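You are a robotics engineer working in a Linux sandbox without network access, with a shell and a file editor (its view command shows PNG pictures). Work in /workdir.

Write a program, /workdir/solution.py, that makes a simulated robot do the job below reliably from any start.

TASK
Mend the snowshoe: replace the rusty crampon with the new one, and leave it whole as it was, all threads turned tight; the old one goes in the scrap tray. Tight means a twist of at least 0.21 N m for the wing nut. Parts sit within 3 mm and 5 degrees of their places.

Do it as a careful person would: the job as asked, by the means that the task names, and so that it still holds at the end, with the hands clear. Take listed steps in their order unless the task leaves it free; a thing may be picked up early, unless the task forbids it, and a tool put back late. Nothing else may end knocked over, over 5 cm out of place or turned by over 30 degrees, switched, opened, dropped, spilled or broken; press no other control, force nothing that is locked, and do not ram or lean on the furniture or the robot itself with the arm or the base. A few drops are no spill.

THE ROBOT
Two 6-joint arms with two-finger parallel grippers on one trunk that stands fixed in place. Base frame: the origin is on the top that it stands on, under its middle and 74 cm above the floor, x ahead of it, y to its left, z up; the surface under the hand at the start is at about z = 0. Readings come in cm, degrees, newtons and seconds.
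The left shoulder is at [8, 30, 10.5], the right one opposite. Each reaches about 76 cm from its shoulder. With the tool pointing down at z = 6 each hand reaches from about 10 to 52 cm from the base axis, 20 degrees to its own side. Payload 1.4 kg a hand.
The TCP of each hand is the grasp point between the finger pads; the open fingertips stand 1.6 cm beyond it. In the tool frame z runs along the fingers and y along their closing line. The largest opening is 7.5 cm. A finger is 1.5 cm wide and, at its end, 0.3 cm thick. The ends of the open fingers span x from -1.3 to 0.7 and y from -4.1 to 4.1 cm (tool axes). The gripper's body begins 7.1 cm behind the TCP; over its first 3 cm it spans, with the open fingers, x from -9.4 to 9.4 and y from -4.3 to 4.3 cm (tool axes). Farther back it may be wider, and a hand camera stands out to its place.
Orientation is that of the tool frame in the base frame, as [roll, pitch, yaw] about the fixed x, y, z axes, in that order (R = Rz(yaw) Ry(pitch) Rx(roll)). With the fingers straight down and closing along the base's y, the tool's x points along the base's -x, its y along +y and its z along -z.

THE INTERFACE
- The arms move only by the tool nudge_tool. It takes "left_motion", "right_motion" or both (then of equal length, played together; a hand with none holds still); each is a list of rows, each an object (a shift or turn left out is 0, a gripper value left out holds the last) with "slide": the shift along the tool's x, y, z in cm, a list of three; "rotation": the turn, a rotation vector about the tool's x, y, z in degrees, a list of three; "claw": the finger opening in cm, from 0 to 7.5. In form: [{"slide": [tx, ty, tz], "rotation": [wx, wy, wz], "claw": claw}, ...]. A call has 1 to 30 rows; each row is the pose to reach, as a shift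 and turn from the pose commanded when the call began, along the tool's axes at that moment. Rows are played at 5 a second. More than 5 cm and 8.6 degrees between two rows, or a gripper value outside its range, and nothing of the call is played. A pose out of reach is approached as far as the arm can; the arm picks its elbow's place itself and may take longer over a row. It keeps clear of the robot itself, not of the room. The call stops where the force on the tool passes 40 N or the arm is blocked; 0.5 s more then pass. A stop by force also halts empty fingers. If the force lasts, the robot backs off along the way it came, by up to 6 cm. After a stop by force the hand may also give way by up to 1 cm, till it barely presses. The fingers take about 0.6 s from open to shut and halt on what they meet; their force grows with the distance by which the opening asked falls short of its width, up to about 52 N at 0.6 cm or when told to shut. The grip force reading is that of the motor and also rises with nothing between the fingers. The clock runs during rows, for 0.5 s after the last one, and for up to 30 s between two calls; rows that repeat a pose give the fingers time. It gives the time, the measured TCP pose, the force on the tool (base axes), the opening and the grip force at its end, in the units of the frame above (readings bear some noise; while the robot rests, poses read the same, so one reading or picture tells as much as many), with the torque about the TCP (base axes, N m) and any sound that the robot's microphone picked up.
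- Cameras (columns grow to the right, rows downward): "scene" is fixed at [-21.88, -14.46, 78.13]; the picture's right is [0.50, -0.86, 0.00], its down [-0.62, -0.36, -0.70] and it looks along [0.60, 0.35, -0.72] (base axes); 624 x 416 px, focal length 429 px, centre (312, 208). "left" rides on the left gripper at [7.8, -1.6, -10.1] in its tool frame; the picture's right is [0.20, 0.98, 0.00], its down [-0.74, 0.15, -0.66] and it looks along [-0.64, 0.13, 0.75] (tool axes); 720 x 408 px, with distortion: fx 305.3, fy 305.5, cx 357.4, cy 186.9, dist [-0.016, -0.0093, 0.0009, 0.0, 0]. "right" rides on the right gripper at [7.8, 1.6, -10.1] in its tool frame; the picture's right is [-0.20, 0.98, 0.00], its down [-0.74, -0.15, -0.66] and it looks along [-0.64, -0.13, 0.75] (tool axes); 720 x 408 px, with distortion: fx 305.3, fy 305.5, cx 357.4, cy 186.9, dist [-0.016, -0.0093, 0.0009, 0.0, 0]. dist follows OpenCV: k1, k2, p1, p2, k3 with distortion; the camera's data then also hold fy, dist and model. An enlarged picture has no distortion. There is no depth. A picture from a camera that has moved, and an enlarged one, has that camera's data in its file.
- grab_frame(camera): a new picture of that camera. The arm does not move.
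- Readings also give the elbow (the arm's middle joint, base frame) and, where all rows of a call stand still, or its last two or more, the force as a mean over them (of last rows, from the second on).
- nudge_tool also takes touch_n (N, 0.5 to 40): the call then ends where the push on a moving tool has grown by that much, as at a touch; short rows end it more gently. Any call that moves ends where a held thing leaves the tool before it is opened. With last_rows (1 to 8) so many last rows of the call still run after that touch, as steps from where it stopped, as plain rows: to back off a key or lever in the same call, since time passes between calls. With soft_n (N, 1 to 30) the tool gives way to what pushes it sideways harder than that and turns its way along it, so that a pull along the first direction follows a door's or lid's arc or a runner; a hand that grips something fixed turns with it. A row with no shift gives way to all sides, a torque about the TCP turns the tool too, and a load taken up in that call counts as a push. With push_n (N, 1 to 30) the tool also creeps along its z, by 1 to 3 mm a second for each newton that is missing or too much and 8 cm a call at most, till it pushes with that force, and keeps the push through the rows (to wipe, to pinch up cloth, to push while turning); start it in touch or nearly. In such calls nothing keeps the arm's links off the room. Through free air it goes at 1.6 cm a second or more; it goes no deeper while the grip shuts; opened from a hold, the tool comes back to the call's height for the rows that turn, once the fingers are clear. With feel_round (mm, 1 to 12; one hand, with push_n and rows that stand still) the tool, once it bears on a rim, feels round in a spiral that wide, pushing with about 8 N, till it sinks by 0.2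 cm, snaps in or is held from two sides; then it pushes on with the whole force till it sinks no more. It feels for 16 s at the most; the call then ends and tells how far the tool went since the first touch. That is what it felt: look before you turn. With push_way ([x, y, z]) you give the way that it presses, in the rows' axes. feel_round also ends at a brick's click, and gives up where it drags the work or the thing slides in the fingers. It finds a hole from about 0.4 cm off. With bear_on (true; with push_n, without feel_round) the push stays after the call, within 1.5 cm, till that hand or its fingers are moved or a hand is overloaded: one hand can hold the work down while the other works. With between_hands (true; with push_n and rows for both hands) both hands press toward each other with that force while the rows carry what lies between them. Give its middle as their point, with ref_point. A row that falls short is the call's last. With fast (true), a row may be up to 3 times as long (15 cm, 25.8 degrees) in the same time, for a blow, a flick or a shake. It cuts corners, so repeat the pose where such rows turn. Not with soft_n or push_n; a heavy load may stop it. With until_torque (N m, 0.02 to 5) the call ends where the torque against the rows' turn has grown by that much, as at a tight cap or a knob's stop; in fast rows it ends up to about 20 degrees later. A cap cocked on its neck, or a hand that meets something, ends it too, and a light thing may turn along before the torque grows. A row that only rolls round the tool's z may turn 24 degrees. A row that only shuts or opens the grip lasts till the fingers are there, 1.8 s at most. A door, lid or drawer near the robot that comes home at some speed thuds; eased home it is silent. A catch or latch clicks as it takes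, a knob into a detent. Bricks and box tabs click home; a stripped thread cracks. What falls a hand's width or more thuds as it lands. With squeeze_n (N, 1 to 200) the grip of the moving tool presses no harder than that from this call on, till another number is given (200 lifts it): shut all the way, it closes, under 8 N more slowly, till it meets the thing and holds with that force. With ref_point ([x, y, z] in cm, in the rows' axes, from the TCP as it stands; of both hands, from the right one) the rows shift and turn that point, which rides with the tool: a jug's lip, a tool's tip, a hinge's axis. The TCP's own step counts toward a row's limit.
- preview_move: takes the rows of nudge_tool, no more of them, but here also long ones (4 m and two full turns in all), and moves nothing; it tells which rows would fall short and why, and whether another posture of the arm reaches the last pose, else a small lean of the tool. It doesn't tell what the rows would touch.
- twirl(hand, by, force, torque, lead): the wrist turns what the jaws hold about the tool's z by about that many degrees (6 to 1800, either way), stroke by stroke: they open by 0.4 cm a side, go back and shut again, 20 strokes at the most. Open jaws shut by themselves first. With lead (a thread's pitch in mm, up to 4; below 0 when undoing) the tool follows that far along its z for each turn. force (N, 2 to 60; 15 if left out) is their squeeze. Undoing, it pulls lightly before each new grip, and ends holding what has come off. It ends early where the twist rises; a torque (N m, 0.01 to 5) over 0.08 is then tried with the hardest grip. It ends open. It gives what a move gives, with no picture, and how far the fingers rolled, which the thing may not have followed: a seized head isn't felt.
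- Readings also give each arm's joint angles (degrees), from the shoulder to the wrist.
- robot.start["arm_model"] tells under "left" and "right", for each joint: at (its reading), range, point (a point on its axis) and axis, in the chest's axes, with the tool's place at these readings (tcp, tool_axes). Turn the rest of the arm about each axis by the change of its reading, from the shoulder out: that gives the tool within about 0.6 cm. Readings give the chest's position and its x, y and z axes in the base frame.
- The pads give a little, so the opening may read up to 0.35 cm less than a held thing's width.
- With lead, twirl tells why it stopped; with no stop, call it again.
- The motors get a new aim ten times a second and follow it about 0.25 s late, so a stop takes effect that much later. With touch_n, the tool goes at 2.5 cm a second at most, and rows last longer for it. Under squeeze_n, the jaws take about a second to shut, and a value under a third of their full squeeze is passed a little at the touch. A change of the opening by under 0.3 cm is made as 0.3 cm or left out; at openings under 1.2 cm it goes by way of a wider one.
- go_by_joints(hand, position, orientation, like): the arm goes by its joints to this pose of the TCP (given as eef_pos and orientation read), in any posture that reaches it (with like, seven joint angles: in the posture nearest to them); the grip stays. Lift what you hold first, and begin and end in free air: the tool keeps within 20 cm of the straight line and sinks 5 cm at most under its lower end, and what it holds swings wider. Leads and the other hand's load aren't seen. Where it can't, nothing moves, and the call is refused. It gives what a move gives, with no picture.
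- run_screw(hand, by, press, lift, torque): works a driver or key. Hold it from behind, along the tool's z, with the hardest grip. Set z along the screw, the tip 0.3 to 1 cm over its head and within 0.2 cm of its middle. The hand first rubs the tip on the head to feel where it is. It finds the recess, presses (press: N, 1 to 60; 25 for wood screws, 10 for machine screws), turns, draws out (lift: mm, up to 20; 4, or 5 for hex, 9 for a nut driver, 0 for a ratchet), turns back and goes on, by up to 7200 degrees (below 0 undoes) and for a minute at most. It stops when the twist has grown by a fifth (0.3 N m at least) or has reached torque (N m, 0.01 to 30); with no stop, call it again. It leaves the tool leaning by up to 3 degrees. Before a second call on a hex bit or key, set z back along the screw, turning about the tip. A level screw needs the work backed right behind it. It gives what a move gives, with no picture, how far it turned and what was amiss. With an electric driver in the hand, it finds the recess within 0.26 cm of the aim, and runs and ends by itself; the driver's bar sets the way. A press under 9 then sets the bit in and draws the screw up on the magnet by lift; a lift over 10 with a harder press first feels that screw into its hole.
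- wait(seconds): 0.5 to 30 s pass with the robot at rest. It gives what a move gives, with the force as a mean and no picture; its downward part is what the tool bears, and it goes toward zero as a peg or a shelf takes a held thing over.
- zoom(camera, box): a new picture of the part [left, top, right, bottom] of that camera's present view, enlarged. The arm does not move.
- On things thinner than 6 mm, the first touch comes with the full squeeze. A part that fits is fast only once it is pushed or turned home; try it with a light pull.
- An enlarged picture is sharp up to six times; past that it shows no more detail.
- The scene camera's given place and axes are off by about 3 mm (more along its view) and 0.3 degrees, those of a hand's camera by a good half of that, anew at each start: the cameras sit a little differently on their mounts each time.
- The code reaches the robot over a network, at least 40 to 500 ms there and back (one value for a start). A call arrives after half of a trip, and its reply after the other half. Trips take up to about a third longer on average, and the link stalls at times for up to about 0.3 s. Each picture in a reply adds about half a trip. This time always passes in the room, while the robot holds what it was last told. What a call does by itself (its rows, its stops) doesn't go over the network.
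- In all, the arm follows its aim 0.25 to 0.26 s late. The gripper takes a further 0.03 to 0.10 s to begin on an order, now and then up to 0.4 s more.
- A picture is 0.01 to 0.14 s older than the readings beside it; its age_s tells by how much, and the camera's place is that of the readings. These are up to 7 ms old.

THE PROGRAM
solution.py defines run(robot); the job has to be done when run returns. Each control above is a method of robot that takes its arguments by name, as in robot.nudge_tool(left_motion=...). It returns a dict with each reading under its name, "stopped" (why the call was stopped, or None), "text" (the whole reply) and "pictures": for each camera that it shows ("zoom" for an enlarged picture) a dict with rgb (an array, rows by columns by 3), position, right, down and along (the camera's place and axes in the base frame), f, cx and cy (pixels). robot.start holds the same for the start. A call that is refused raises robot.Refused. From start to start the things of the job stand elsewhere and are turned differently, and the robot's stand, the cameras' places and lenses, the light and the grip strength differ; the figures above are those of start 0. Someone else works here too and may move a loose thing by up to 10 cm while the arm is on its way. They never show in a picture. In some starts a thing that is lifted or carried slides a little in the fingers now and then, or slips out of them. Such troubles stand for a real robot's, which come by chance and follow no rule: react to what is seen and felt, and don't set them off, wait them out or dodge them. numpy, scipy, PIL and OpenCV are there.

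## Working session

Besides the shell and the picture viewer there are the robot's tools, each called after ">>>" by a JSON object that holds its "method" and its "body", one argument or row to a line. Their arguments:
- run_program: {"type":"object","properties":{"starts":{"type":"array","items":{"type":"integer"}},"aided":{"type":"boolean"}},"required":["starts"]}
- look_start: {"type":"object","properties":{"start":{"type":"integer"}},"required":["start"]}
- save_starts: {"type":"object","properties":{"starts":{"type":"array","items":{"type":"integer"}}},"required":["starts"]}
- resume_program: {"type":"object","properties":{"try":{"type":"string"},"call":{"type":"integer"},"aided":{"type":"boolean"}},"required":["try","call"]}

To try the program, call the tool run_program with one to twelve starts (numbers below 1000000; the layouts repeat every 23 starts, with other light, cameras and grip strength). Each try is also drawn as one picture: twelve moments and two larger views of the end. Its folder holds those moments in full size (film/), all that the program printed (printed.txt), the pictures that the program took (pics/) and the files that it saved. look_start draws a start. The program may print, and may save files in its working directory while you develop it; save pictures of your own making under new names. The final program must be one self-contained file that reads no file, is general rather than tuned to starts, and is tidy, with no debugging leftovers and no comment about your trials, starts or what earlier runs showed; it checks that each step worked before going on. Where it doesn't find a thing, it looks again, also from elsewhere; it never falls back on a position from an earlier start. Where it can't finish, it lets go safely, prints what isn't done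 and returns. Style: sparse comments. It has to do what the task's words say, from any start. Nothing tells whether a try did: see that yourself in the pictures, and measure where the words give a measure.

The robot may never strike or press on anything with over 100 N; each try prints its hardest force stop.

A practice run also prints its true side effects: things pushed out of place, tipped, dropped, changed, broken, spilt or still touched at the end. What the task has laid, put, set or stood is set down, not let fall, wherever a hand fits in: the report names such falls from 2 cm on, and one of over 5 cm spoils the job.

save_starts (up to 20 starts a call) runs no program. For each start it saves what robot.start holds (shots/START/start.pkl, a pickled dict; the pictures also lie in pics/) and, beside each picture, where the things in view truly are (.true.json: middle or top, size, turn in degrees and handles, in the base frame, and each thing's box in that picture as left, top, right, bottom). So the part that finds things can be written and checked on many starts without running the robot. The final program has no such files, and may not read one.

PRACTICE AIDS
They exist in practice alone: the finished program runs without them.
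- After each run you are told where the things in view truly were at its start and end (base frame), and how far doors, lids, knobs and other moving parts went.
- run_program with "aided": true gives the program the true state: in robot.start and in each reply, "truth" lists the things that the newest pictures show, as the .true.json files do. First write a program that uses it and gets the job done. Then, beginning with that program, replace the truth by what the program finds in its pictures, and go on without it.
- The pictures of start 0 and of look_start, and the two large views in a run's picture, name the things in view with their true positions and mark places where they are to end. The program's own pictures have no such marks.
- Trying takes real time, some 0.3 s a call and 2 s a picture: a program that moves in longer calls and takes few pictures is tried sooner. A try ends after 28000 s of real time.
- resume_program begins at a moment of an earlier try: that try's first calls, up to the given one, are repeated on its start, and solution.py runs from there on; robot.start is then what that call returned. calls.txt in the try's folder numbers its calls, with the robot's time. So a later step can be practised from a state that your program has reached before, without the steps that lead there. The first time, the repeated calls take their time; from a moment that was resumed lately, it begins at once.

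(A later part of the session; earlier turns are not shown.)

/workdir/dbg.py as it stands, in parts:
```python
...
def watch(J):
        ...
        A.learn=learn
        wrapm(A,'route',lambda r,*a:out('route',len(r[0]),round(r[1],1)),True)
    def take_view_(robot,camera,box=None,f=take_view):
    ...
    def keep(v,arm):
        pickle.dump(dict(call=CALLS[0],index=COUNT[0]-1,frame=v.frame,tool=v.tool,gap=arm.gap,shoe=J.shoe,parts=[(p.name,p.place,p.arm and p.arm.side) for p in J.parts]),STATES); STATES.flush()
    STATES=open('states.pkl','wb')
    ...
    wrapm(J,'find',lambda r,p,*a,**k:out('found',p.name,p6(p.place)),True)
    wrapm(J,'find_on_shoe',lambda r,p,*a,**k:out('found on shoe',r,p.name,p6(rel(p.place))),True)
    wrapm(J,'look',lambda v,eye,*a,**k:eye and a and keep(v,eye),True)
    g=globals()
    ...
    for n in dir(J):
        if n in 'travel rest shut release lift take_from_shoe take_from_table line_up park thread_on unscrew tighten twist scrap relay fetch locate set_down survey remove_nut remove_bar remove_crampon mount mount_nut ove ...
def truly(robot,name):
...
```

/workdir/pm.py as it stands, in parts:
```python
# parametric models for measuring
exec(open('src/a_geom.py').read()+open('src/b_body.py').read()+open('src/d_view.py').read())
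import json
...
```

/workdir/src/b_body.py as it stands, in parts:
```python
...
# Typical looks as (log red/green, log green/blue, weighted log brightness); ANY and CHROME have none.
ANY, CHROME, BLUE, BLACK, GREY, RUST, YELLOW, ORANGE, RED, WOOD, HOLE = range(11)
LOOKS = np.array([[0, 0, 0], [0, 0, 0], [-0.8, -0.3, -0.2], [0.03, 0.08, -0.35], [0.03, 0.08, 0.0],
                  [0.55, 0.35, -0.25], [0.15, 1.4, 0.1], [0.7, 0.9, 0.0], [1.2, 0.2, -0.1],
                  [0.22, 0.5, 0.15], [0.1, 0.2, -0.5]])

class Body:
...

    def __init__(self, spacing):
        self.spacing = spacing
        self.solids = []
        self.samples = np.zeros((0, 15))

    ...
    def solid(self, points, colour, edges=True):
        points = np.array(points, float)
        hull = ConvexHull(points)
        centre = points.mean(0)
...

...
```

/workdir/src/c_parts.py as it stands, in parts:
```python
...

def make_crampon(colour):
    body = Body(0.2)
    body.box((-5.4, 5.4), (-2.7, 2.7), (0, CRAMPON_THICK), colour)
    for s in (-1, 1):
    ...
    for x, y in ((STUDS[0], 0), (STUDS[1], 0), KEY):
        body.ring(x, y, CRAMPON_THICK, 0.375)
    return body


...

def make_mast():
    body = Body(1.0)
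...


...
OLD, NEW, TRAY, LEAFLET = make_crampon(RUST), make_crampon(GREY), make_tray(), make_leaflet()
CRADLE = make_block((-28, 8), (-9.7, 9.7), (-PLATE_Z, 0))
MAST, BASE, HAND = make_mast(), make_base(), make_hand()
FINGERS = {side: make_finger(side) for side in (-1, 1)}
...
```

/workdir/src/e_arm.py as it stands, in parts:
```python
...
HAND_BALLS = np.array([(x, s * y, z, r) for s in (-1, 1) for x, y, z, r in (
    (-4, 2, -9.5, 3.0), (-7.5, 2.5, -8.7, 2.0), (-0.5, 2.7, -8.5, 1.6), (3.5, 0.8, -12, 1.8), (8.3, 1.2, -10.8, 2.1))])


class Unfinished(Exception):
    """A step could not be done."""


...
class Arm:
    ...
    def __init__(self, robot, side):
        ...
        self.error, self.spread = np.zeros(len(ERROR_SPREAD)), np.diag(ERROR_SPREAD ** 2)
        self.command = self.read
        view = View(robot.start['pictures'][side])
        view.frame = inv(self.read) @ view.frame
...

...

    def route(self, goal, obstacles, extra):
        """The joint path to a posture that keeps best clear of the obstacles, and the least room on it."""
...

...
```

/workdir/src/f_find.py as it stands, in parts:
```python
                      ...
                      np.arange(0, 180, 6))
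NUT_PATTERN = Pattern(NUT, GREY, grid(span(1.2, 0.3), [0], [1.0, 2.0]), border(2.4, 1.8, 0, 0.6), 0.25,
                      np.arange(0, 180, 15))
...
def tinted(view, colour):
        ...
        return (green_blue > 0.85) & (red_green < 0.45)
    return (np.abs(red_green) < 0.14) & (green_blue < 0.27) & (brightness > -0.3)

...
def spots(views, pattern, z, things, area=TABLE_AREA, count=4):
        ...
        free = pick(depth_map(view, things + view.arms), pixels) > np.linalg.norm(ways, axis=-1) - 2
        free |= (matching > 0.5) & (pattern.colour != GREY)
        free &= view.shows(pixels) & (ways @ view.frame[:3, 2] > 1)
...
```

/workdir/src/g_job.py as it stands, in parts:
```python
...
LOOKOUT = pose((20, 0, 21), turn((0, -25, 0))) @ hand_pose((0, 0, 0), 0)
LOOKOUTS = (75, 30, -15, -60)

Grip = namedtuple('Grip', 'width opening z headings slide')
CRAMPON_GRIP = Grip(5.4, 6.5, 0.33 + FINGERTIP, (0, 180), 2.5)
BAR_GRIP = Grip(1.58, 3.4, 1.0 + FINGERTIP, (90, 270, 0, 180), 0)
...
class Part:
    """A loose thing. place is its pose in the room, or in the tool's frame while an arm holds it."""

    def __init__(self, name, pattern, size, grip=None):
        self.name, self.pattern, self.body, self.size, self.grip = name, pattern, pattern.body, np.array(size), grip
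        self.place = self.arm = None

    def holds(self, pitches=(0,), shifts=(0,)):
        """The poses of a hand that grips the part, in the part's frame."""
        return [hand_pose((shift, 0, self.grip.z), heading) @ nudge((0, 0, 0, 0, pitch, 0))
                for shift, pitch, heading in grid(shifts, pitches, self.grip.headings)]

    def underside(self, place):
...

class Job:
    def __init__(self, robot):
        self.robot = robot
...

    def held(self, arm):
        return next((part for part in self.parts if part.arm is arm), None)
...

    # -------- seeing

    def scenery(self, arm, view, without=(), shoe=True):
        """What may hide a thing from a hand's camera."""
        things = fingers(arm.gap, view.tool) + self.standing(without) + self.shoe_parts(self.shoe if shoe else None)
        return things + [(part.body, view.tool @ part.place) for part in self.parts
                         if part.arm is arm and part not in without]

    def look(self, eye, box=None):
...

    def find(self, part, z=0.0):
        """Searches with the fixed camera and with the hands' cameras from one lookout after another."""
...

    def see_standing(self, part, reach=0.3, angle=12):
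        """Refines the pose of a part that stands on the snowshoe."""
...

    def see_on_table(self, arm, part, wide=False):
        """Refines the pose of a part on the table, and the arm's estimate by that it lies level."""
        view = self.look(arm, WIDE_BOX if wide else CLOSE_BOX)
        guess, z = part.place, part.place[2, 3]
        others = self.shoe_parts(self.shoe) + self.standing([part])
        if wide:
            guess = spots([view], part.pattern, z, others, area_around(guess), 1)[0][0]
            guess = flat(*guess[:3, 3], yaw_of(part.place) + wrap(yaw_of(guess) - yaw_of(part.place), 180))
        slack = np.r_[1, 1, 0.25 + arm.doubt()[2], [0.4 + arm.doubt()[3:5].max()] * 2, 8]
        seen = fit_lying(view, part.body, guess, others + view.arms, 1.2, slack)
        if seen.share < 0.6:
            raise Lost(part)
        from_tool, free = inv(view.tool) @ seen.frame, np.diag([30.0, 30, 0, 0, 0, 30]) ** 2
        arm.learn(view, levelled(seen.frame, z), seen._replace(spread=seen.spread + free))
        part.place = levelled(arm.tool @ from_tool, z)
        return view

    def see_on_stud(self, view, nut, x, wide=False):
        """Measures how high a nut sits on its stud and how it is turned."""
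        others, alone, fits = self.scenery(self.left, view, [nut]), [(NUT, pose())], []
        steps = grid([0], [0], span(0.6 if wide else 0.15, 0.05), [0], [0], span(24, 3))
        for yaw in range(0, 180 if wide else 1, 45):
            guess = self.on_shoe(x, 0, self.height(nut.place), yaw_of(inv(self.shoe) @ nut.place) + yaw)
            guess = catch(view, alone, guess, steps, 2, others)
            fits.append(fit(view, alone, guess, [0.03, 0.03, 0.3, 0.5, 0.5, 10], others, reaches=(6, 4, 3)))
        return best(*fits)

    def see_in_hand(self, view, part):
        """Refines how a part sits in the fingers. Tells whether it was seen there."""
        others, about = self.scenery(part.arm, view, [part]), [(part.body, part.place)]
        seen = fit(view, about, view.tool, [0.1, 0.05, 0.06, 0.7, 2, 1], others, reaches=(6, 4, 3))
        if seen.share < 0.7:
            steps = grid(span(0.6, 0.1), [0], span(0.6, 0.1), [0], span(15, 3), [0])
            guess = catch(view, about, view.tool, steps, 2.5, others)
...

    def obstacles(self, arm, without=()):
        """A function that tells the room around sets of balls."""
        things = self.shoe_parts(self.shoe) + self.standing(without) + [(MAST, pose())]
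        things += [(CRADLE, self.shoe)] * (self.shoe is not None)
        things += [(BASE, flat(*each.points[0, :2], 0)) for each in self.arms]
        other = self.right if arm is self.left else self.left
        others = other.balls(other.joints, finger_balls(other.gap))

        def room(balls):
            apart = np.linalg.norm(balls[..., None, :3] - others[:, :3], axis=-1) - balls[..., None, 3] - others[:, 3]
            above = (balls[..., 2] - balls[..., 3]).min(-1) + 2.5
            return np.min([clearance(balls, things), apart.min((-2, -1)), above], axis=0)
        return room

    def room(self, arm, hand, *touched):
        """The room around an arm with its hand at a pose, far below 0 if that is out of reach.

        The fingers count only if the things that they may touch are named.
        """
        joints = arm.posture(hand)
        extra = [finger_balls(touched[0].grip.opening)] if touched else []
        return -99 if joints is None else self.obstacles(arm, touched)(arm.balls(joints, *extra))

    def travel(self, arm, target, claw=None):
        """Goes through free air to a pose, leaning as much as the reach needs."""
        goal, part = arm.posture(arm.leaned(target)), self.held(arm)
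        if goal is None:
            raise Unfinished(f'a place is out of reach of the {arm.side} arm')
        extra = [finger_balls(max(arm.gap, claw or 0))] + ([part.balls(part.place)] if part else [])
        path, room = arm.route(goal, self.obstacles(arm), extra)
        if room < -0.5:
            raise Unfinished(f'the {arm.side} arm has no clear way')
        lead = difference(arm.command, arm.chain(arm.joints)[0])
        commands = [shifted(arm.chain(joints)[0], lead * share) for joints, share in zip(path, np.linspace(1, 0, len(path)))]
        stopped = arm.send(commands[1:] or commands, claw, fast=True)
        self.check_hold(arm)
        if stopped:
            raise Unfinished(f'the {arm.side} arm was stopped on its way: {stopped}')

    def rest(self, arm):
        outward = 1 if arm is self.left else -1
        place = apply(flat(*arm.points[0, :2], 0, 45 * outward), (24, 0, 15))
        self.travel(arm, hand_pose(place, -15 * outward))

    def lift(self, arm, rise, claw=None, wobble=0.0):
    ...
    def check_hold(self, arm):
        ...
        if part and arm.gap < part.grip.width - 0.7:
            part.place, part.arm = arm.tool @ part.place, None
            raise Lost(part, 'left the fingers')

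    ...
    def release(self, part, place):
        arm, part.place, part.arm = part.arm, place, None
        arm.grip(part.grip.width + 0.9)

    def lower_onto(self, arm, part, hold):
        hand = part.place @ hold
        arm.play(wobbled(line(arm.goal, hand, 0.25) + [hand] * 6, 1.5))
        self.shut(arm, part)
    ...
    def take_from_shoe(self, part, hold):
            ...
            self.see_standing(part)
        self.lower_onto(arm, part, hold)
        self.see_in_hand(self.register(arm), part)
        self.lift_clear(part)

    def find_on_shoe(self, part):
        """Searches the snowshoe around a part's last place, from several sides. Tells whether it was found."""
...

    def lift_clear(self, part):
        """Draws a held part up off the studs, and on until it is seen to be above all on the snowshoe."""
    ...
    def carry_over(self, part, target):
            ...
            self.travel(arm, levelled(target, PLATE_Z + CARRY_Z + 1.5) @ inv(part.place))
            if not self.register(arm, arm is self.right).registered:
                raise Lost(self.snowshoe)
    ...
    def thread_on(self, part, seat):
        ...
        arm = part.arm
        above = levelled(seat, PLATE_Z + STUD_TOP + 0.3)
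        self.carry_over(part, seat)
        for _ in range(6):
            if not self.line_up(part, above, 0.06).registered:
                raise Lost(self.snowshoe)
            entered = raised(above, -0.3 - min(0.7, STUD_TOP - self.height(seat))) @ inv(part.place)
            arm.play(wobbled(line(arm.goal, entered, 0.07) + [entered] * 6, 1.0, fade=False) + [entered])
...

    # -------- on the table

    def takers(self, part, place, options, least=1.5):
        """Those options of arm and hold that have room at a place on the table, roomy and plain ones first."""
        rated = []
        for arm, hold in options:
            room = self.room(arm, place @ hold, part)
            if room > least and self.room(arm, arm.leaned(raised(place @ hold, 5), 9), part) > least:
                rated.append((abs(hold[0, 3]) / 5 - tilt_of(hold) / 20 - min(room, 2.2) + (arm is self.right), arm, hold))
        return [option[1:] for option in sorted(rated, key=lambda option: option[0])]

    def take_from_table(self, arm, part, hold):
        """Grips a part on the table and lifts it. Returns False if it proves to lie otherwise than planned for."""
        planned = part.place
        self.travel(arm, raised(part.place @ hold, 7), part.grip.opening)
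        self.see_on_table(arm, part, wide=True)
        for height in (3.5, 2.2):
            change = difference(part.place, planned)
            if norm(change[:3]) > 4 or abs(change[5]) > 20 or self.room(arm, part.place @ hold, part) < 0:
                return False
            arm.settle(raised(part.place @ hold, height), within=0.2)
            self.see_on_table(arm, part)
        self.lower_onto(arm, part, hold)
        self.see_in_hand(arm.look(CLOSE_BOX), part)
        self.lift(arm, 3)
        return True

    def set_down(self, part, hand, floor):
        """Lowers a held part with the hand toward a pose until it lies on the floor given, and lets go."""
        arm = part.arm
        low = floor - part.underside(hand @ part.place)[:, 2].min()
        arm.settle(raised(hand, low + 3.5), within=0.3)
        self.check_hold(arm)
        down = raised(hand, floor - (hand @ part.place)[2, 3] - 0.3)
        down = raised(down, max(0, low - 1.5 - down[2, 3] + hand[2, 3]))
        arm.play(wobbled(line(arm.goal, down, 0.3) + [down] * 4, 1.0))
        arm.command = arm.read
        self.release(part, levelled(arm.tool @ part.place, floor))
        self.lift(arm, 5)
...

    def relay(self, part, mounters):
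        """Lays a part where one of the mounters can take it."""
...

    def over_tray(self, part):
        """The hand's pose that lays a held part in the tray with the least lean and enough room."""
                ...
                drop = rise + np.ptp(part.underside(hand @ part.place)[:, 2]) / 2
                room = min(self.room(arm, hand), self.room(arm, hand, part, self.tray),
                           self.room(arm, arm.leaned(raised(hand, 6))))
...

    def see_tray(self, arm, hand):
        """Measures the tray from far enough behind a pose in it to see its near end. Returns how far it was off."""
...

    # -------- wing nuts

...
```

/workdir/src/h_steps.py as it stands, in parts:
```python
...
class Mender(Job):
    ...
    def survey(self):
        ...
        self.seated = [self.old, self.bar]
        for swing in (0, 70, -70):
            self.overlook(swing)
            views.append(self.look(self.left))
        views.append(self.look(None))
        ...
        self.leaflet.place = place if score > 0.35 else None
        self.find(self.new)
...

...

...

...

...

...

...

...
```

View /workdir/v/a.png

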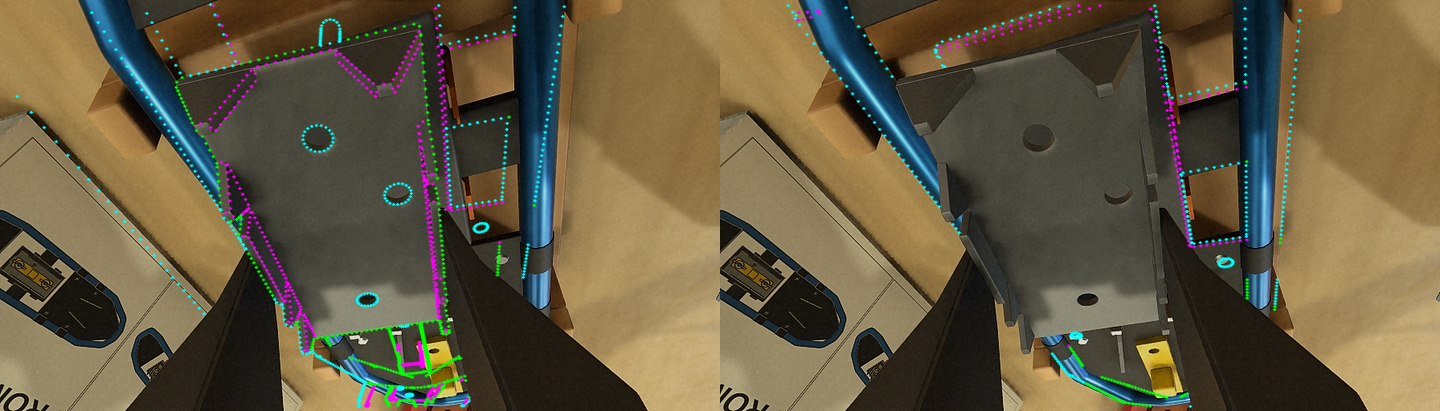

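```bash
cd /workdir && cat ed.py && sed -n 1,95p src/a_geom.py | grep -v '^$' | sed -n 8,70p
```

```text
def sub(f,*pairs):
    s=open('/workdir/'+f).read()
    for a,b in zip(pairs[::2],pairs[1::2]):
        assert s.count(a)==1,(f,s.count(a),a)
        s=s.replace(a,b)
    open('/workdir/'+f,'w').write(s)
def between(f,a,b,new):
    s=open('/workdir/'+f).read()
    assert s.count(a)==1,(f,s.count(a),a)
    i=s.index(a); j=s.index(b,i+len(a)) if b else len(s)
    open('/workdir/'+f,'w').write(s[:i]+new+s[j:])
def turn(vector):
    return Rotation.from_rotvec(vector, degrees=True).as_matrix()
def turn_vector(matrix):
    return Rotation.from_matrix(matrix[:3, :3]).as_rotvec(degrees=True)
def pose(position=(0, 0, 0), axes=np.eye(3)):
    result = np.eye(4)
    result[:3, :3], result[:3, 3] = axes, position
    return result
def flat(x, y, z, yaw=0.0):
    return pose((x, y, z), turn((0, 0, yaw)))
def inv(frame):
    return pose(-frame[:3, :3].T @ frame[:3, 3], frame[:3, :3].T)
def apply(frame, points):
    return np.asarray(points, float) @ frame[:3, :3].T + frame[:3, 3]
def wrap(angle, period=360.0):
    return (angle + period / 2) % period - period / 2
def yaw_of(frame):
    return np.degrees(np.arctan2(frame[1, 0] - frame[0, 1], frame[0, 0] + frame[1, 1]))
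def tilt_of(frame):
    return np.degrees(np.arccos(np.clip(frame[2, 2], -1, 1)))
def unit(vectors):
    return vectors / np.maximum(np.linalg.norm(vectors, axis=-1, keepdims=True), 1e-9)
def norm(vector):
    return float(np.linalg.norm(vector))
def nudge(step):
    return pose(step[:3], turn(step[3:]))
def levelled(frame, z):
    return flat(frame[0, 3], frame[1, 3], z, yaw_of(frame))
def difference(a, b):
    return np.r_[a[:3, 3] - b[:3, 3], turn_vector(a[:3, :3] @ b[:3, :3].T)]
def distance(a, b):
    return norm(a[:3, 3] - b[:3, 3])
def shifted(frame, change):
    """The pose moved along (and turned about) the base's axes."""
    change = np.r_[change, np.zeros(6 - len(change))]
    return pose(frame[:3, 3] + change[:3], turn(change[3:]) @ frame[:3, :3])
def raised(frame, height):
    return shifted(frame, (0, 0, height))
def line(a, b, step=2.0, angle=7.5):
    change = difference(b, a)
    count = int(max(1, np.ceil(norm(change[:3]) / step), np.ceil(norm(change[3:]) / angle)))
    return [shifted(a, change * k / count) for k in range(1, count + 1)]
def grid(*axes):
    return np.stack(np.meshgrid(*axes, indexing='ij'), -1).reshape(-1, len(axes))
def span(half, step):
    return np.arange(-round(half / step), round(half / step) + 1) * step
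```

```bash
cd /workdir && cat > ed1.py <<'E'
from ed import *
sub('src/b_body.py',
'''ANY, CHROME, BLUE, BLACK, GREY, RUST, YELLOW, ORANGE, RED, WOOD, HOLE = range(11)''',
'''ANY, CHROME, BLUE, BLACK, GREY, RUST, YELLOW, ORANGE, RED, WOOD = range(10)''',
'''[1.2, 0.2, -0.1],
                  [0.22, 0.5, 0.15], [0.1, 0.2, -0.5]])''','''[1.2, 0.2, -0.1], [0.22, 0.5, 0.15]])''',
'''    def __init__(self, spacing):
        self.spacing = spacing
''','''    def __init__(self, spacing, frame=np.eye(4)):
        self.spacing, self.frame = spacing, frame
''',
'''        points = np.array(points, float)
        hull =''','''        points = apply(self.frame, points)
        hull =''',
'''        points = np.array(points, float)
        for a, b in zip(points, points[1:]):''','''        points = apply(self.frame, points)
        for a, b in zip(points, points[1:]):''')
sub('src/c_parts.py',
'''def make_crampon(colour):
    body = Body(0.2)
''','''def make_crampon(colour, overturned=False):
    body = Body(0.2, pose((0, 0, 1.76), turn((0, -3.55, 0)) @ turn((180, 0, 0))) if overturned else pose())
''',
'body.ring(x, y, CRAMPON_THICK, 0.375)','body.ring(x, y, 0 if overturned else CRAMPON_THICK, 0.375)',
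'''def make_mast():''','''def make_cradle():
    """The wooden stand and the binding under the snowshoe, in the snowshoe's frame."""
    body = make_block((-20.3, 9.3), (-9.7, 9.7), (-PLATE_Z, -6.9))
    body.box((-17, 6), (-4.5, 4.5), (-6.9, -1.2), ANY, False)
    for x in (-17, 6):
        body.box((x - 1.4, x + 1.4), (-9.2, 9.2), (-6.9, -1.56), ANY, False)
        for s in (-1, 1):
            body.box((x - 1.4, x + 1.4), (s * 7.4, s * 9.2), (-1.56, -0.1), ANY, False)
    return body


def make_mast():''',
'''CRADLE = make_block((-28, 8), (-9.7, 9.7), (-PLATE_Z, 0))
MAST, BASE, HAND = make_mast(), make_base(), make_hand()''',
'''OVERTURNED = {OLD: make_crampon(RUST, True), NEW: make_crampon(GREY, True)}
CRADLE, MAST, BASE, HAND = make_cradle(), make_mast(), make_base(), make_hand()''')
between('src/e_arm.py','    def route(self',None,'''    def route(self, goal, obstacles, extra, risk):
        """The joint path to a posture that keeps best clear of the obstacles at the least risk."""
        def rate(bends):
            stops = [start, *np.clip(bends, low, high), goal] if len(bends) else [start, goal]
            legs = [np.linspace(a, b, int(np.ceil(np.abs((b - a) / (4, 4, 5, 6, 6, 16)).max())) + 1)[1:]
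                    for a, b in zip(stops, stops[1:])]
            path = np.vstack([start, *legs])
            balls, ramp = np.array([self.balls(joints, *extra) for joints in path]), 0.5 * np.arange(len(path))
            room = obstacles(balls)
            wanted = np.minimum(np.minimum(room[0] + ramp, room[-1] + ramp[::-1]), 3.0)
            cost = np.sum(np.maximum(wanted - room, 0) ** 2) + risk(balls) + 0.02 * len(path)
            return Route(cost, path, bends, (room - np.minimum(wanted, 0)).min())

        start, draws = self.joints, np.random.default_rng(0)
        low, high = self.limits.T + np.outer((1, -1), JOINT_MARGINS)
        found = rate([])
        for attempt in range(200):
            if found.cost < 0.5 + 0.02 * (attempt + len(found.path)):
                break
            if len(found.bends) and attempt > 30 and attempt % 3:
                bends, change = found.bends, draws.normal(0, 1, (2, 6)) * (4, 4, 4, 0, 0, 0)
            else:
                bends = start + np.outer(draws.uniform(0, 0.5, 2) + (0, 0.5), goal - start)
                change = draws.normal(0, 1, (1, 6)) * (8, 12, 10, 0, 0, 0) * (1 + attempt / 80) + (0, -8, -4, 0, 0, 0)
            change[:, 3] = -change[:, 1] - change[:, 2]
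            found = min(found, rate(bends + change), key=lambda route: route.cost)
        return found
''')
sub('src/e_arm.py','''class Unfinished(Exception):''','''Route = namedtuple('Route', 'cost path bends room')


class Unfinished(Exception):''',
'''(8.3, 1.2, -10.8, 2.1))])


Route''','''(8.3, 1.2, -10.8, 2.1))])
Route''',
'''        self.command = self.read
        view = View''','''        self.command, self.registered = self.read, False
        view = View''')
sub('src/f_find.py',
'''    return (np.abs(red_green) < 0.14) & (green_blue < 0.27) & (brightness > -0.3)''',
'''    if colour == CHROME:
        return (np.abs(red_green) < 0.2) * (green_blue < 0.4) * np.clip(4 * brightness + 0.7, 0, 1)
    return (np.abs(red_green) < 0.14) & (green_blue < 0.27) & (brightness > -0.3)''',
'''        free |= (matching > 0.5) & (pattern.colour != GREY)''','''        free |= (matching > 0.5) & (pattern.colour in (BLUE, RED))''',
'NUT_PATTERN = Pattern(NUT, GREY,','NUT_PATTERN = Pattern(NUT, CHROME,')
G='src/g_job.py'
sub(G,
'''LOOKOUTS = (75, 30, -15, -60)
''','''LOOKOUTS = (75, 30, -15, -60)
FALL_HEIGHTS = (0, 2.5, 7.3, 9)
''',
'Grip(5.4, 6.5, 0.33 + FINGERTIP','Grip(5.4, 6.5, 0.25 + FINGERTIP',
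'''    """A loose thing. place is its pose in the room, or in the tool's frame while an arm holds it."""
''','''    """A loose thing. place is its pose in the room, or in the tool's frame while an arm holds it.

    It is askew from when it fell or was knocked until it is next set down.
    """
''',
'''        self.place = self.arm = None

    def holds(self, pitches=(0,), shifts=(0,)):
        """The poses of a hand that grips the part, in the part's frame."""
        return [hand_pose((shift, 0, self.grip.z), heading) @ nudge((0, 0, 0, 0, pitch, 0))
                for shift, pitch, heading in grid(shifts, pitches, self.grip.headings)]
''','''        self.place, self.arm, self.askew = None, None, False

    def holds(self, freedom=0):
        """The poses of a hand that grips the part, in the part's frame; with more freedom, shifted and leaning too."""
        shifts = span(freedom * self.grip.slide, 1.25)
        return [hand_pose((shift, 0, self.grip.z), heading) @ nudge((0, 0, 0, 0, pitch, 0))
                for shift, pitch, heading in grid(shifts, span(freedom * 12, 12), self.grip.headings)]
''',
'(0, 180), 2.5)','(0, 180), 1.25)',
'''class Job:
''','''def above(place, height):
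    return place @ pose((0, 0, height))


class Job:
''',
'''    # -------- seeing

    def scenery(self, arm, view, without=(), shoe=True):
        """What may hide a thing from a hand's camera."""
        things = fingers(arm.gap, view.tool) + self.standing(without) + self.shoe_parts(self.shoe if shoe else None)
        return things + [(part.body, view.tool @ part.place) for part in self.parts
                         if part.arm is arm and part not in without]
''','''    def surroundings(self, *without):
        cradle = [] if self.shoe is None else [(CRADLE, self.shoe)]
        return self.shoe_parts(self.shoe) + cradle + self.standing(without)

    def over_shoe(self, points, margin=0.0):
        return np.all(np.abs(apply(inv(self.shoe), points)[..., :2] + (5.5, 0)) < np.add((22, 7.4), margin), axis=-1)

    def on_top(self, part):
        return part.place is not None and not part.arm and self.height(part.place) > -3

    # -------- seeing

    def scenery(self, arm, tool, without=(), shoe=True):
        """What may hide a thing from a hand's camera."""
        things = fingers(arm.gap, tool) + self.standing(without) + self.shoe_parts(self.shoe if shoe else None)
        return things + [(part.body, tool @ part.place) for part in self.parts
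                         if part.arm is arm and part not in without]
''')
s=open(G).read(); import re
s=re.sub(r'self\.scenery\(([\w.]+), view,',r'self.scenery(\1, view.tool,',s); open(G,'w').write(s)
between(G,'    def find(self','    def see_standing','''    def lookouts(self):
        """Arms and poses from which their cameras overlook the table."""
        for arm, way in zip(self.arms, (-1, 1)):
            for bearing in LOOKOUTS:
                lookout = flat(*arm.points[0, :2], 0, way * bearing) @ LOOKOUT
                if self.room(arm, lookout) > 2:
                    yield arm, lookout

    def viewpoint(self, arm, part, headings, rise):
        """The pose with room for the hand from which its camera sees most of a part, or None."""
        rim, rated = apply(part.place, border(*part.size[:2] / 2, part.size[2], 1)), []
        for heading, back, side, up in grid(headings, (0, 3.5, 7, 10), span(7, 7), (rise, rise + 4)):
            hand = arm.leaned(flat(*part.place[:3, 3], heading) @ hand_pose((-back, side, up), 0))
            if self.room(arm, hand, self.load(arm)) > 2:
                eye = hand @ arm.mount
                local = apply(inv(eye), rim)
                depth = cast(eye[:3, 3], unit(rim - eye[:3, 3]), self.scenery(arm, hand, [part]))[0]
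                inside = np.all(np.abs(local[:, :2]) < local[:, 2:] * (0.95, 0.52), axis=1)
                seen = np.mean(inside & (depth > np.linalg.norm(local, axis=1)))
                rated.append((seen - 0.015 * distance(hand, part.place), hand))
        return max(rated, key=lambda option: option[0], default=(0, None))[1]

    def find(self, part, z=0.0):
        """Searches for a thing that lies level, with the fixed camera and then from one lookout after another."""
        things = [] if part is self.snowshoe else self.surroundings(part)
        if self.spot(None, part, z, things) or self.spot(self.left, part, z, things):
            return
        for arm, lookout in self.lookouts():
            self.go_alone(arm, lookout)
            if self.spot(None, part, z, things) or self.spot(arm, part, z, things):
                return
        raise Unfinished(f'the {part.name} is not found')

    def sightings(self, part):
        """Likely places of a fallen part, from views around its last place and then from the lookouts."""
        last, things, tried = part.place, self.surroundings(part), []
        pattern = part.pattern._replace(colour=CHROME) if part is self.new else part.pattern
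        for arm in self.arms:
            self.rest(arm)
        views = [self.look(None)]
        views.append(self.look(None, box_around(views[0], apply(levelled(last, 4), border(15, 15, 0, 15)), 1)))
        near = [(arm, arm.leaned(flat(*last[:2, 3], 18, arm.bearing(last) + swing) @ hand_pose((-4, 0, 0), 0)))
                for arm in self.arms for swing in (0, 70, -70)]
        near = [(arm, hand) for arm, hand in near if self.room(arm, hand) > 2][:3]
        for stage in [near, *([lookout] for lookout in self.lookouts())]:
            for arm, hand in stage:
                self.go_alone(arm, hand, 7)
                views.append(self.look(arm))
            found = sorted((hit for z in FALL_HEIGHTS for hit in spots(views, pattern, z, things)), key=lambda hit: -hit[1])
            for place, score in found:
                on_top = self.height(place) > -3
                if (score > max(0.3, found[0][1] - 0.2) and self.over_shoe(place[:3, 3], 2 if on_top else -2) == on_top
                        and all(distance(place, other) > 2.5 for other in tried)):
                    tried.append(place)
                    yield place

    def confirm(self, part, place):
        """Tells whether a part is seen near a place from two sides, and notes how it lies."""
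        part.place = place
        for arm in self.arms:
            headings = arm.bearing(place) + span(80, 40)
            hand = self.viewpoint(arm, part, headings, 8)
            if hand is None:
                continue
            try:
                self.go_alone(arm, hand, 7)
                self.see_askew(arm, part, wide=True)
                other = self.viewpoint(arm, part, headings[np.abs(wrap(headings - heading_of(hand))) > 30], 8)
                self.go_alone(arm, hand if other is None else other)
                self.see_askew(arm, part)
                return True
            except Lost as trouble:
                if trouble.part is not part:
                    raise
                return False
        return False

    def find_fallen(self, part):
        """Searches for a part that may lie anyhow, on the table or on the snowshoe."""
        last, knocked, part.askew = part.place, not part.askew, True
        if part in self.seated:
            self.seated.remove(part)
        if knocked and self.confirm(part, last):
            return
        part.place = last
        if not any(self.confirm(part, place) for place in self.sightings(part)):
            part.place = last
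            raise Unfinished(f'the {part.name} is not found')

    def register(self, arm, rough=False):
        """Takes a picture and sets the arm's estimate right by the snowshoe in it."""
        view = arm.look(CLOSE_BOX)
        parts = self.shoe_parts(pose()) + [(part.body, inv(self.shoe) @ part.place) for part in self.seated]
        others = self.scenery(arm, view.tool, self.seated, shoe=False)
        fits = [] if rough else [fit(view, parts, self.shoe, [0.3, 0.3, 0.3, 1, 1, 1], others, reaches=(12, 6, 3))]
        if rough or fits[0].share < 0.7:
            pivot = pose(view.on_level(view.size / 2, PLATE_Z), view.frame[:3, :3])
            about = [(body, inv(pivot) @ self.shoe @ place) for body, place in parts]
            reach, tilts = (4, (0, -4, 4)) if rough else (2.4, [0])
            for tilt in tilts:
                steps = grid(span(reach, reach / 16), span(reach, reach / 16), [0], [tilt], [0], span(1.5 * reach, 3))
                guess = catch(view, about, pivot, steps, 2 * reach, others) @ inv(pivot) @ self.shoe
                fits.append(fit(view, parts, guess, [1, 1, 1, 4, 4, 4], others, reaches=(18, 12, 8, 5, 3)))
        view.registered = best(*fits).share > (0.7 if rough else 0.65)
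        if view.registered:
            arm.learn(view, self.shoe, best(*fits))
        return view

    def overlook(self, arm, swings=(0, 35, -35)):
        """Takes a hand over the binding plate and sets its estimate right there."""
        for swing in swings:
            self.go_alone(arm, hand_pose(self.on_shoe(0, 0, 7.5)[:3, 3], arm.bearing(self.shoe) + swing), 5)
            if self.register(arm, not arm.registered).registered:
                arm.registered = True
                return
        raise Lost(self.snowshoe)

''')
between(G,'    def see_on_table','    def see_on_stud','''    def see_on_table(self, arm, part, wide=False):
        """Refines the pose of a part on the table, and the arm's estimate by that it lies level."""
        view, z = self.look(arm, WIDE_BOX if wide else CLOSE_BOX), part.place[2, 3]
        others = self.surroundings(part)
        slack = np.r_[1, 1, 0.25 + arm.doubt()[2], [0.4 + arm.doubt()[3:5].max()] * 2, 8]
        seen = fit_lying(view, part.body, part.place, others + view.arms, 3.0 if wide else 1.2, slack)
        if wide and seen.share < 0.8:
            guess = spots([view], part.pattern, z, others, area_around(part.place), 1)[0][0]
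            guess = flat(*guess[:3, 3], yaw_of(part.place) + wrap(yaw_of(guess) - yaw_of(part.place), 180))
            seen = best(seen, fit_lying(view, part.body, guess, others + view.arms, 1.2, slack))
        if seen.share < (0.7 if wide else 0.6):
            raise Lost(part)
        from_tool, free = inv(view.tool) @ seen.frame, np.diag([30.0, 30, 0, 0, 0, 30]) ** 2
        arm.learn(view, levelled(seen.frame, z), seen._replace(spread=seen.spread + free))
        part.place = levelled(arm.tool @ from_tool, z)

    def see_askew(self, arm, part, wide=False):
        """Measures the whole pose of a part that may lie anyhow; if wide, also which way up and round."""
        view, starts = self.look(arm, WIDE_BOX), [(part.body, part.place)]
        if wide:
            upright = part.pattern.body
            starts = [(body, levelled(part.place, part.place[2, 3]) @ flat(0, 0, 0, yaw) @ nudge((0, 0, 0, *tilt, 0)))
                      for body in dict.fromkeys([upright, OVERTURNED.get(upright, upright)])
                      for yaw in (range(0, 180, 20) if upright is NUT else (0, 180))
                      for tilt in ((0, 0), (22, 0), (-22, 0), (0, 18), (0, -18))]
        others, slack = self.surroundings(part) + view.arms, [1, 1, 1.5, 12, 12, 8]
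        fits = [(fit_lying(view, body, start, others, 2.5 if wide else 1.2, slack), body) for body, start in starts]
        seen, body = max(fits, key=lambda option: option[0].share)
        if seen.share < 0.68 or distance(seen.frame, part.place) > (5 if wide else 2):
            raise Lost(part)
        part.place, part.body = seen.frame, body

''')
between(G,'    def obstacles','    def rest(','''    def obstacles(self, arm, without=()):
        """A function that tells the room around sets of balls."""
        things = self.surroundings(*without) + [(MAST, pose())]
        things += [(BASE, flat(*each.points[0, :2], 0)) for each in self.arms]
        other = self.other(arm)
        others = other.balls(other.joints, *self.load(other))

        def room(balls):
            apart = np.linalg.norm(balls[..., None, :3] - others[:, :3], axis=-1) - balls[..., None, 3] - others[:, 3]
            over_table = (balls[..., 2] - balls[..., 3]).min(-1) + 2.5
            return np.min([clearance(balls, things), apart.min((-2, -1)), over_table], axis=0)
        return room

    def load(self, arm, claw=None):
        """Balls for the fingers and for what they hold."""
        part = self.held(arm)
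        return [finger_balls(max(arm.gap, claw or 0))] + ([part.balls(part.place)] if part else [])

    def room(self, arm, hand, extra=(), touched=()):
        """The room around an arm and some more balls with the hand at a pose, far below 0 if that is out of reach."""
        joints = arm.posture(hand)
        return -99 if joints is None else self.obstacles(arm, touched)(arm.balls(joints, *extra))

    def finger_room(self, arm, hand, part, *touched):
        """The room around an arm that is about to grip a part, or to let go of it."""
        return self.room(arm, hand, [finger_balls(part.grip.opening) - (0, 0, 0.5, 0)], [part, *touched])

    def travel(self, arm, target, claw=None):
        """Goes through free air to a pose, leaning as much as the reach needs. A load is kept low and off the snowshoe."""
        def risk(balls):
            if len(extra) < 2:
                return 0
            carried = balls[:, -len(extra[1]):, :3]
            over = self.over_shoe(carried, 1).mean(1)
            return np.sum(0.02 * carried[..., 2].mean(1) + 0.4 * np.maximum(over - min(over[0], over[-1]), 0))

        goal, extra = arm.posture(arm.leaned(target)), self.load(arm, claw)
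        if goal is None:
            raise Unfinished(f'a place is out of reach of the {arm.side} arm')
        route = arm.route(goal, self.obstacles(arm), extra, risk)
        if route.room < -0.5:
            raise Unfinished(f'the {arm.side} arm has no clear way')
        lead = difference(arm.command, arm.chain(arm.joints)[0])
        commands = [shifted(arm.chain(joints)[0], lead * share)
                    for joints, share in zip(route.path, np.linspace(1, 0, len(route.path)))]
        stopped = arm.send(commands[1:] or commands, claw, fast=True)
        self.check_hold(arm)
        if stopped:
            raise Unfinished(f'the {arm.side} arm was stopped on its way: {stopped}')

    def go_alone(self, arm, target, claw=None):
        self.rest(self.other(arm))
        self.travel(arm, target, None if self.held(arm) else claw)

''')
sub(G,'''        self.travel(arm, hand_pose(place, -15 * outward))
''','''        if norm(arm.tool[:3, 3] - place) > 4:
            self.travel(arm, hand_pose(place, -15 * outward))
''',
'''    def held(self, arm):''','''    def other(self, arm):
        return self.right if arm is self.left else self.left

    def held(self, arm):''',
'''            part.place, part.arm = arm.tool @ part.place, None
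            raise''','''            part.place, part.arm, part.askew = arm.tool @ part.place, None, True
            raise''',
'''        arm, part.place, part.arm = part.arm, place, None
''','''        arm, part.place, part.arm, part.askew = part.arm, place, None, False
''',
'''    def lower_onto(self, arm, part, hold):
        hand = part.place @ hold
''','''    def lower_onto(self, arm, part, hand):
''',
'''        self.lower_onto(arm, part, hold)
        self.see_in_hand(self.register(arm), part)''','''        self.lower_onto(arm, part, part.place @ hold)
        self.see_in_hand(self.register(arm), part)''',
'''            if not self.register(arm, arm is self.right).registered:''','''            if not self.register(arm).registered:''',
'''        above = levelled(seat, PLATE_Z + STUD_TOP + 0.3)''','''        ready = levelled(seat, PLATE_Z + STUD_TOP + 0.3)''',
'self.line_up(part, above, 0.06)','self.line_up(part, ready, 0.06)',
'entered = raised(above, -0.3','entered = raised(ready, -0.3')
between(G,'    def find_on_shoe','    def lift_clear','')
between(G,'    # -------- on the table','    def set_down','''    # -------- on the table

    def takers(self, part, place, options, least=1.5):
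        """Those options of arm and hold that have room at a place, roomy and plain ones first."""
        rated = []
        for arm, hold in options:
            room = self.finger_room(arm, place @ hold, part)
            if (room > least and self.room(arm, place @ hold) > 0.4
                    and self.finger_room(arm, arm.leaned(above(place, 5) @ hold, 9), part) > max(least, 0.4)):
                awkward = abs(hold[0, 3]) / 5 - tilt_of(place @ hold) / 20 + (arm is self.right)
                rated.append((awkward - min(room, 2.2) - 3 * min(room, 0.5), arm, hold))
        return [option[1:] for option in sorted(rated, key=lambda option: option[0])]

    def pick_up(self, arm, part, hold):
        """Grips a part where it lies and lifts it. Returns False if it proves to lie otherwise than planned for."""
        planned, see = part.place, self.see_askew if part.askew else self.see_on_table
        self.go_alone(arm, above(part.place, 7) @ hold, part.grip.opening)
        see(arm, part, wide=not part.askew)
        for height in (3.5, 2.2):
            change = difference(part.place, planned)
            if norm(change[:3]) > 4 or norm(change[3:]) > 20 or self.finger_room(arm, part.place @ hold, part) < -0.2:
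                return False
            arm.settle(above(part.place, height) @ hold, within=0.2)
            see(arm, part)
        on_top = self.on_top(part)
        self.lower_onto(arm, part, above(part.place, -0.15) @ hold)
        self.see_in_hand(arm.look(CLOSE_BOX), part)
        if on_top:
            self.lift_clear(part)
        else:
            self.lift(arm, 3)
        return True

''')
sub(G,'''        arm.command = arm.read
        self.release(part, levelled(arm.tool''','''        self.check_hold(arm)
        arm.command = arm.read
        self.release(part, levelled(arm.tool''')
between(G,'    def relay','    def over_tray','''    def relay(self, part, wanted):
        """Lays a part where it can be taken with one of the wanted options of arm and hold."""
        options = [(arm, hold) for arm in self.arms for hold in part.holds(2)]
        free = self.free_spots(part, part.place)
        slips = grid((-0.7, 0.7), (-0.7, 0.7), [0], [0], [0], (-5, 5))
        for arm, hold in self.takers(part, part.place, options, 0.1 if part.askew else 0.4)[:6]:
            for spot in free:
                if (self.takers(part, spot, [(arm, hold)])
                        and all(self.takers(part, spot @ nudge(slip), wanted) for slip in slips)):
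                    if self.pick_up(arm, part, hold):
                        self.lay_on_table(part, spot)
                        self.see_on_table(arm, part, wide=True)
                    self.rest(arm)
                    return
        raise Unfinished(f'the {part.name} is out of reach')

    def fetch(self, part, wanted):
        """Takes a part from the table, or from where it fell, with one of the wanted options of arm and hold."""
        for _ in range(6):
            if part.askew:
                takers = self.takers(part, part.place, wanted, 0.3)
            else:
                takers = self.takers(part, part.place, wanted)
            if not takers:
                self.relay(part, wanted)
                continue
            arm, hold = takers[0]
            if not arm.registered:
                self.overlook(arm)
            if self.pick_up(arm, part, hold):
                return
            self.rest(arm)
        raise Unfinished(f'the {part.name} cannot be taken')

''')
sub(G,'''            if part.askew:
                takers = self.takers(part, part.place, wanted, 0.3)
            else:
                takers = self.takers(part, part.place, wanted)
''','''            takers = self.takers(part, part.place, wanted, 0.3 if part.askew else 1.5)
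''','self.room(arm, hand, part, self.tray)','self.finger_room(arm, hand, part, self.tray)')
between(G,'    def see_tray','    # -------- wing nuts','''    def see_tray(self, arm, heading):
        hand = self.viewpoint(arm, self.tray, [heading], 11)
        if hand is None:
            hand = self.viewpoint(arm, self.tray, arm.bearing(self.tray.place) + span(60, 60), 11)
        if hand is None:
            raise Unfinished('the scrap tray is out of reach')
        self.travel(arm, hand)
        self.see_on_table(arm, self.tray, wide=True)

    def scrap(self, part):
        """Lays a held part in the tray, and makes sure that the tray is still around it."""
        arm = part.arm
        self.see_tray(arm, heading_of(self.over_tray(part)[0]))
        self.see_in_hand(arm.look(CLOSE_BOX), part)
        hand, floor = self.over_tray(part)
        self.travel(arm, raised(hand, 6))
        self.set_down(part, hand, floor)
        part.place = levelled(part.place, TRAY_FLOOR)
        self.see_tray(arm, heading_of(hand))

''')
H='src/h_steps.py'
between(H,'        for swing in (0, 70, -70):','    def facing','''        for swing in (0, 70, -70):
            self.overlook(self.left, swing + np.array([0, 20, -20]))
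            views.append(self.look(self.left))
        views.append(self.look(None))
        self.right.error[9:13] = self.left.error[9:13]
        place, score = spots(views, LEAFLET_PATTERN, 0, self.shoe_parts(self.shoe), area_around(self.shoe, 40), 1)[0]
        self.leaflet.place = place if score > 0.35 else None
        self.find(self.new)
        self.find(self.tray)

''')
between(H,'    def on_top','    def on_stud','')
between(H,'    def take(self','        if part in self.nuts:','''    def take(self, part, goal=None):
        """Gets a part into a hand, with a hold that suits the place on the snowshoe where it is to go, if any."""
        if part.arm:
            return
        if part.askew or not self.on_top(part):
            arms = self.arms if part is self.new else [self.left]
            self.fetch(part, [(arm, hold) for arm in arms for hold in (
                part.holds(2) if goal is None else self.shoe_holds(arm, part.holds(1), goal))])
            return
        self.rest(self.right)
''')
sub(H,'part.holds(), part.place, goal)','part.holds(), part.place, part.place if goal is None else goal)',
'''            self.take(self.old, self.shoe)
''','''            self.take(self.old)
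''',
'''            raise Unfinished('the rusty crampon is not in the tray')''','''            self.old.askew = True
            raise Lost(self.old, 'is not in the tray')''',
'''        seat = self.on_shoe(0, 0, height)
        self.take(part, seat)''','''        if part.body is not part.pattern.body:
            raise Unfinished(f'the {part.name} lies upside down')
        seat = self.on_shoe(0, 0, height)
        self.take(part, seat)''')
between(H,'    def locate','    def attempt','''    def locate(self, part):
        if part is self.snowshoe:
            riders = [(rider, inv(self.shoe) @ rider.place) for rider in self.parts if self.on_top(rider)]
            for arm in self.arms:
                self.rest(arm)
                arm.registered = False
            self.find(part, PLATE_Z)
            for rider, place in riders:
                rider.place = self.shoe @ place
            self.overlook(self.left)
        elif part.askew or self.on_top(part):
            self.find_fallen(part)
        else:
            self.find(part)

''')
sub('dbg.py',"    wrapm(J,'find_on_shoe',lambda r,p,*a,**k:out('found on shoe',r,p.name,p6(rel(p.place))),True)\n",
"    wrapm(J,'see_askew',lambda r,a,p,*b,**k:out('askew',p.name,'OVER' if p.body is not p.pattern.body else '',p6(rel(p.place)),'world',p.place[:3,3],round(yaw_of(p.place))),True)\n    wrapm(J,'confirm',lambda r,p,F,**k:out('confirmed',r,p6(F)[[0,1,2,5]]),True)\n",
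"out('route',len(r[0]),round(r[1],1))","out('route',len(r.path),round(r.room,1),round(r.cost,1))",
"take_from_table","pick_up find_fallen",
"lambda v,eye,*a,**k:eye and a and keep(v,eye)","lambda v,eye,*a,**k:keep(v,eye or J.left)",
"index=COUNT[0]-1,","index=COUNT[0]-1,kind=v.index[0],")
E
python3 ed1.py && ./build.sh dbg && cat t10.py && grep -n 'def getview' -A10 lib.py | head -3; ls runs/023_start261/pics | head -8; head -5 runs/023_start261/calls.txt
```

```text
from lib import *
import inspect
class R: pass
class Stop(Exception): pass
def H(hs): return [(a.side[0],round(heading_of(h)),round(180-tilt_of(h)),float(h[0,3])) for a,h in hs]
for i in range(23):
    r=R(); r.start=start(i); J=Job(r); t=truth(i); S=J.snowshoe.place=trueS(i)
    def P(n): o=[o for o in t[n] if o['yaw']!=45][0]; return flat(*o['centre'][:2],0,o['yaw'])
    J.tray.place,J.new.place,J.leaflet.place=P('scrap tray'),P('crampon'),P('leaflet')
    for A in (J.left,J.right):
        o=1 if A is J.left else -1
        Hh=hand_pose(apply(flat(*A.points[0,:2],0,45*o),(24,0,15)),-15*o); q=A.posture(Hh); assert q is not None
        A.reply=dict(A.reply); A.reply[A.side+'_joint angles']=list(np.insert(q,2,0))
    def tk(arm,part,hold):
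        l=inspect.stack()[1].frame.f_locals; spot=l.get('spot')
        raise Stop(H([(arm,hold)]),float(round(J.room(arm,part.place@hold,part),1)),*(() if spot is None else (spot[:2,3].tolist(),round(yaw_of(spot)),H(J.takers(part,spot,l['mounters'])))))
    J.take_from_table=tk; t0=time.time()
    try: J.fetch(J.new,S)
    except Exception as e: print(i,J.new.place[:2,3],round(yaw_of(J.new.place)),e,round(time.time()-t0,1),[len(J.shoe_holds(J.left,p.holds(),*pl)) for p,pl in ((J.old,[S]),(J.bar,[J.on_shoe(0,0,.3),J.on_shoe(-19.5,0,DECK_Z)]))])
29:def getview(run,call,st=None):
30-    from PIL import Image
31-    fs=sorted(glob.glob(f'/workdir/runs/{run}/pics/*_zoom.json'),key=lambda f:int(f.split('/')[-1].split('_')[0]))
000_left.json
000_left.png
000_right.json
000_right.png
000_scene.json
000_scene.png
004_scene.json
004_scene.png
1 3.4 s nudge_tool
2 6.2 s nudge_tool
3 6.5 s grab_frame
4 7.0 s grab_frame
5 7.8 s zoom
```

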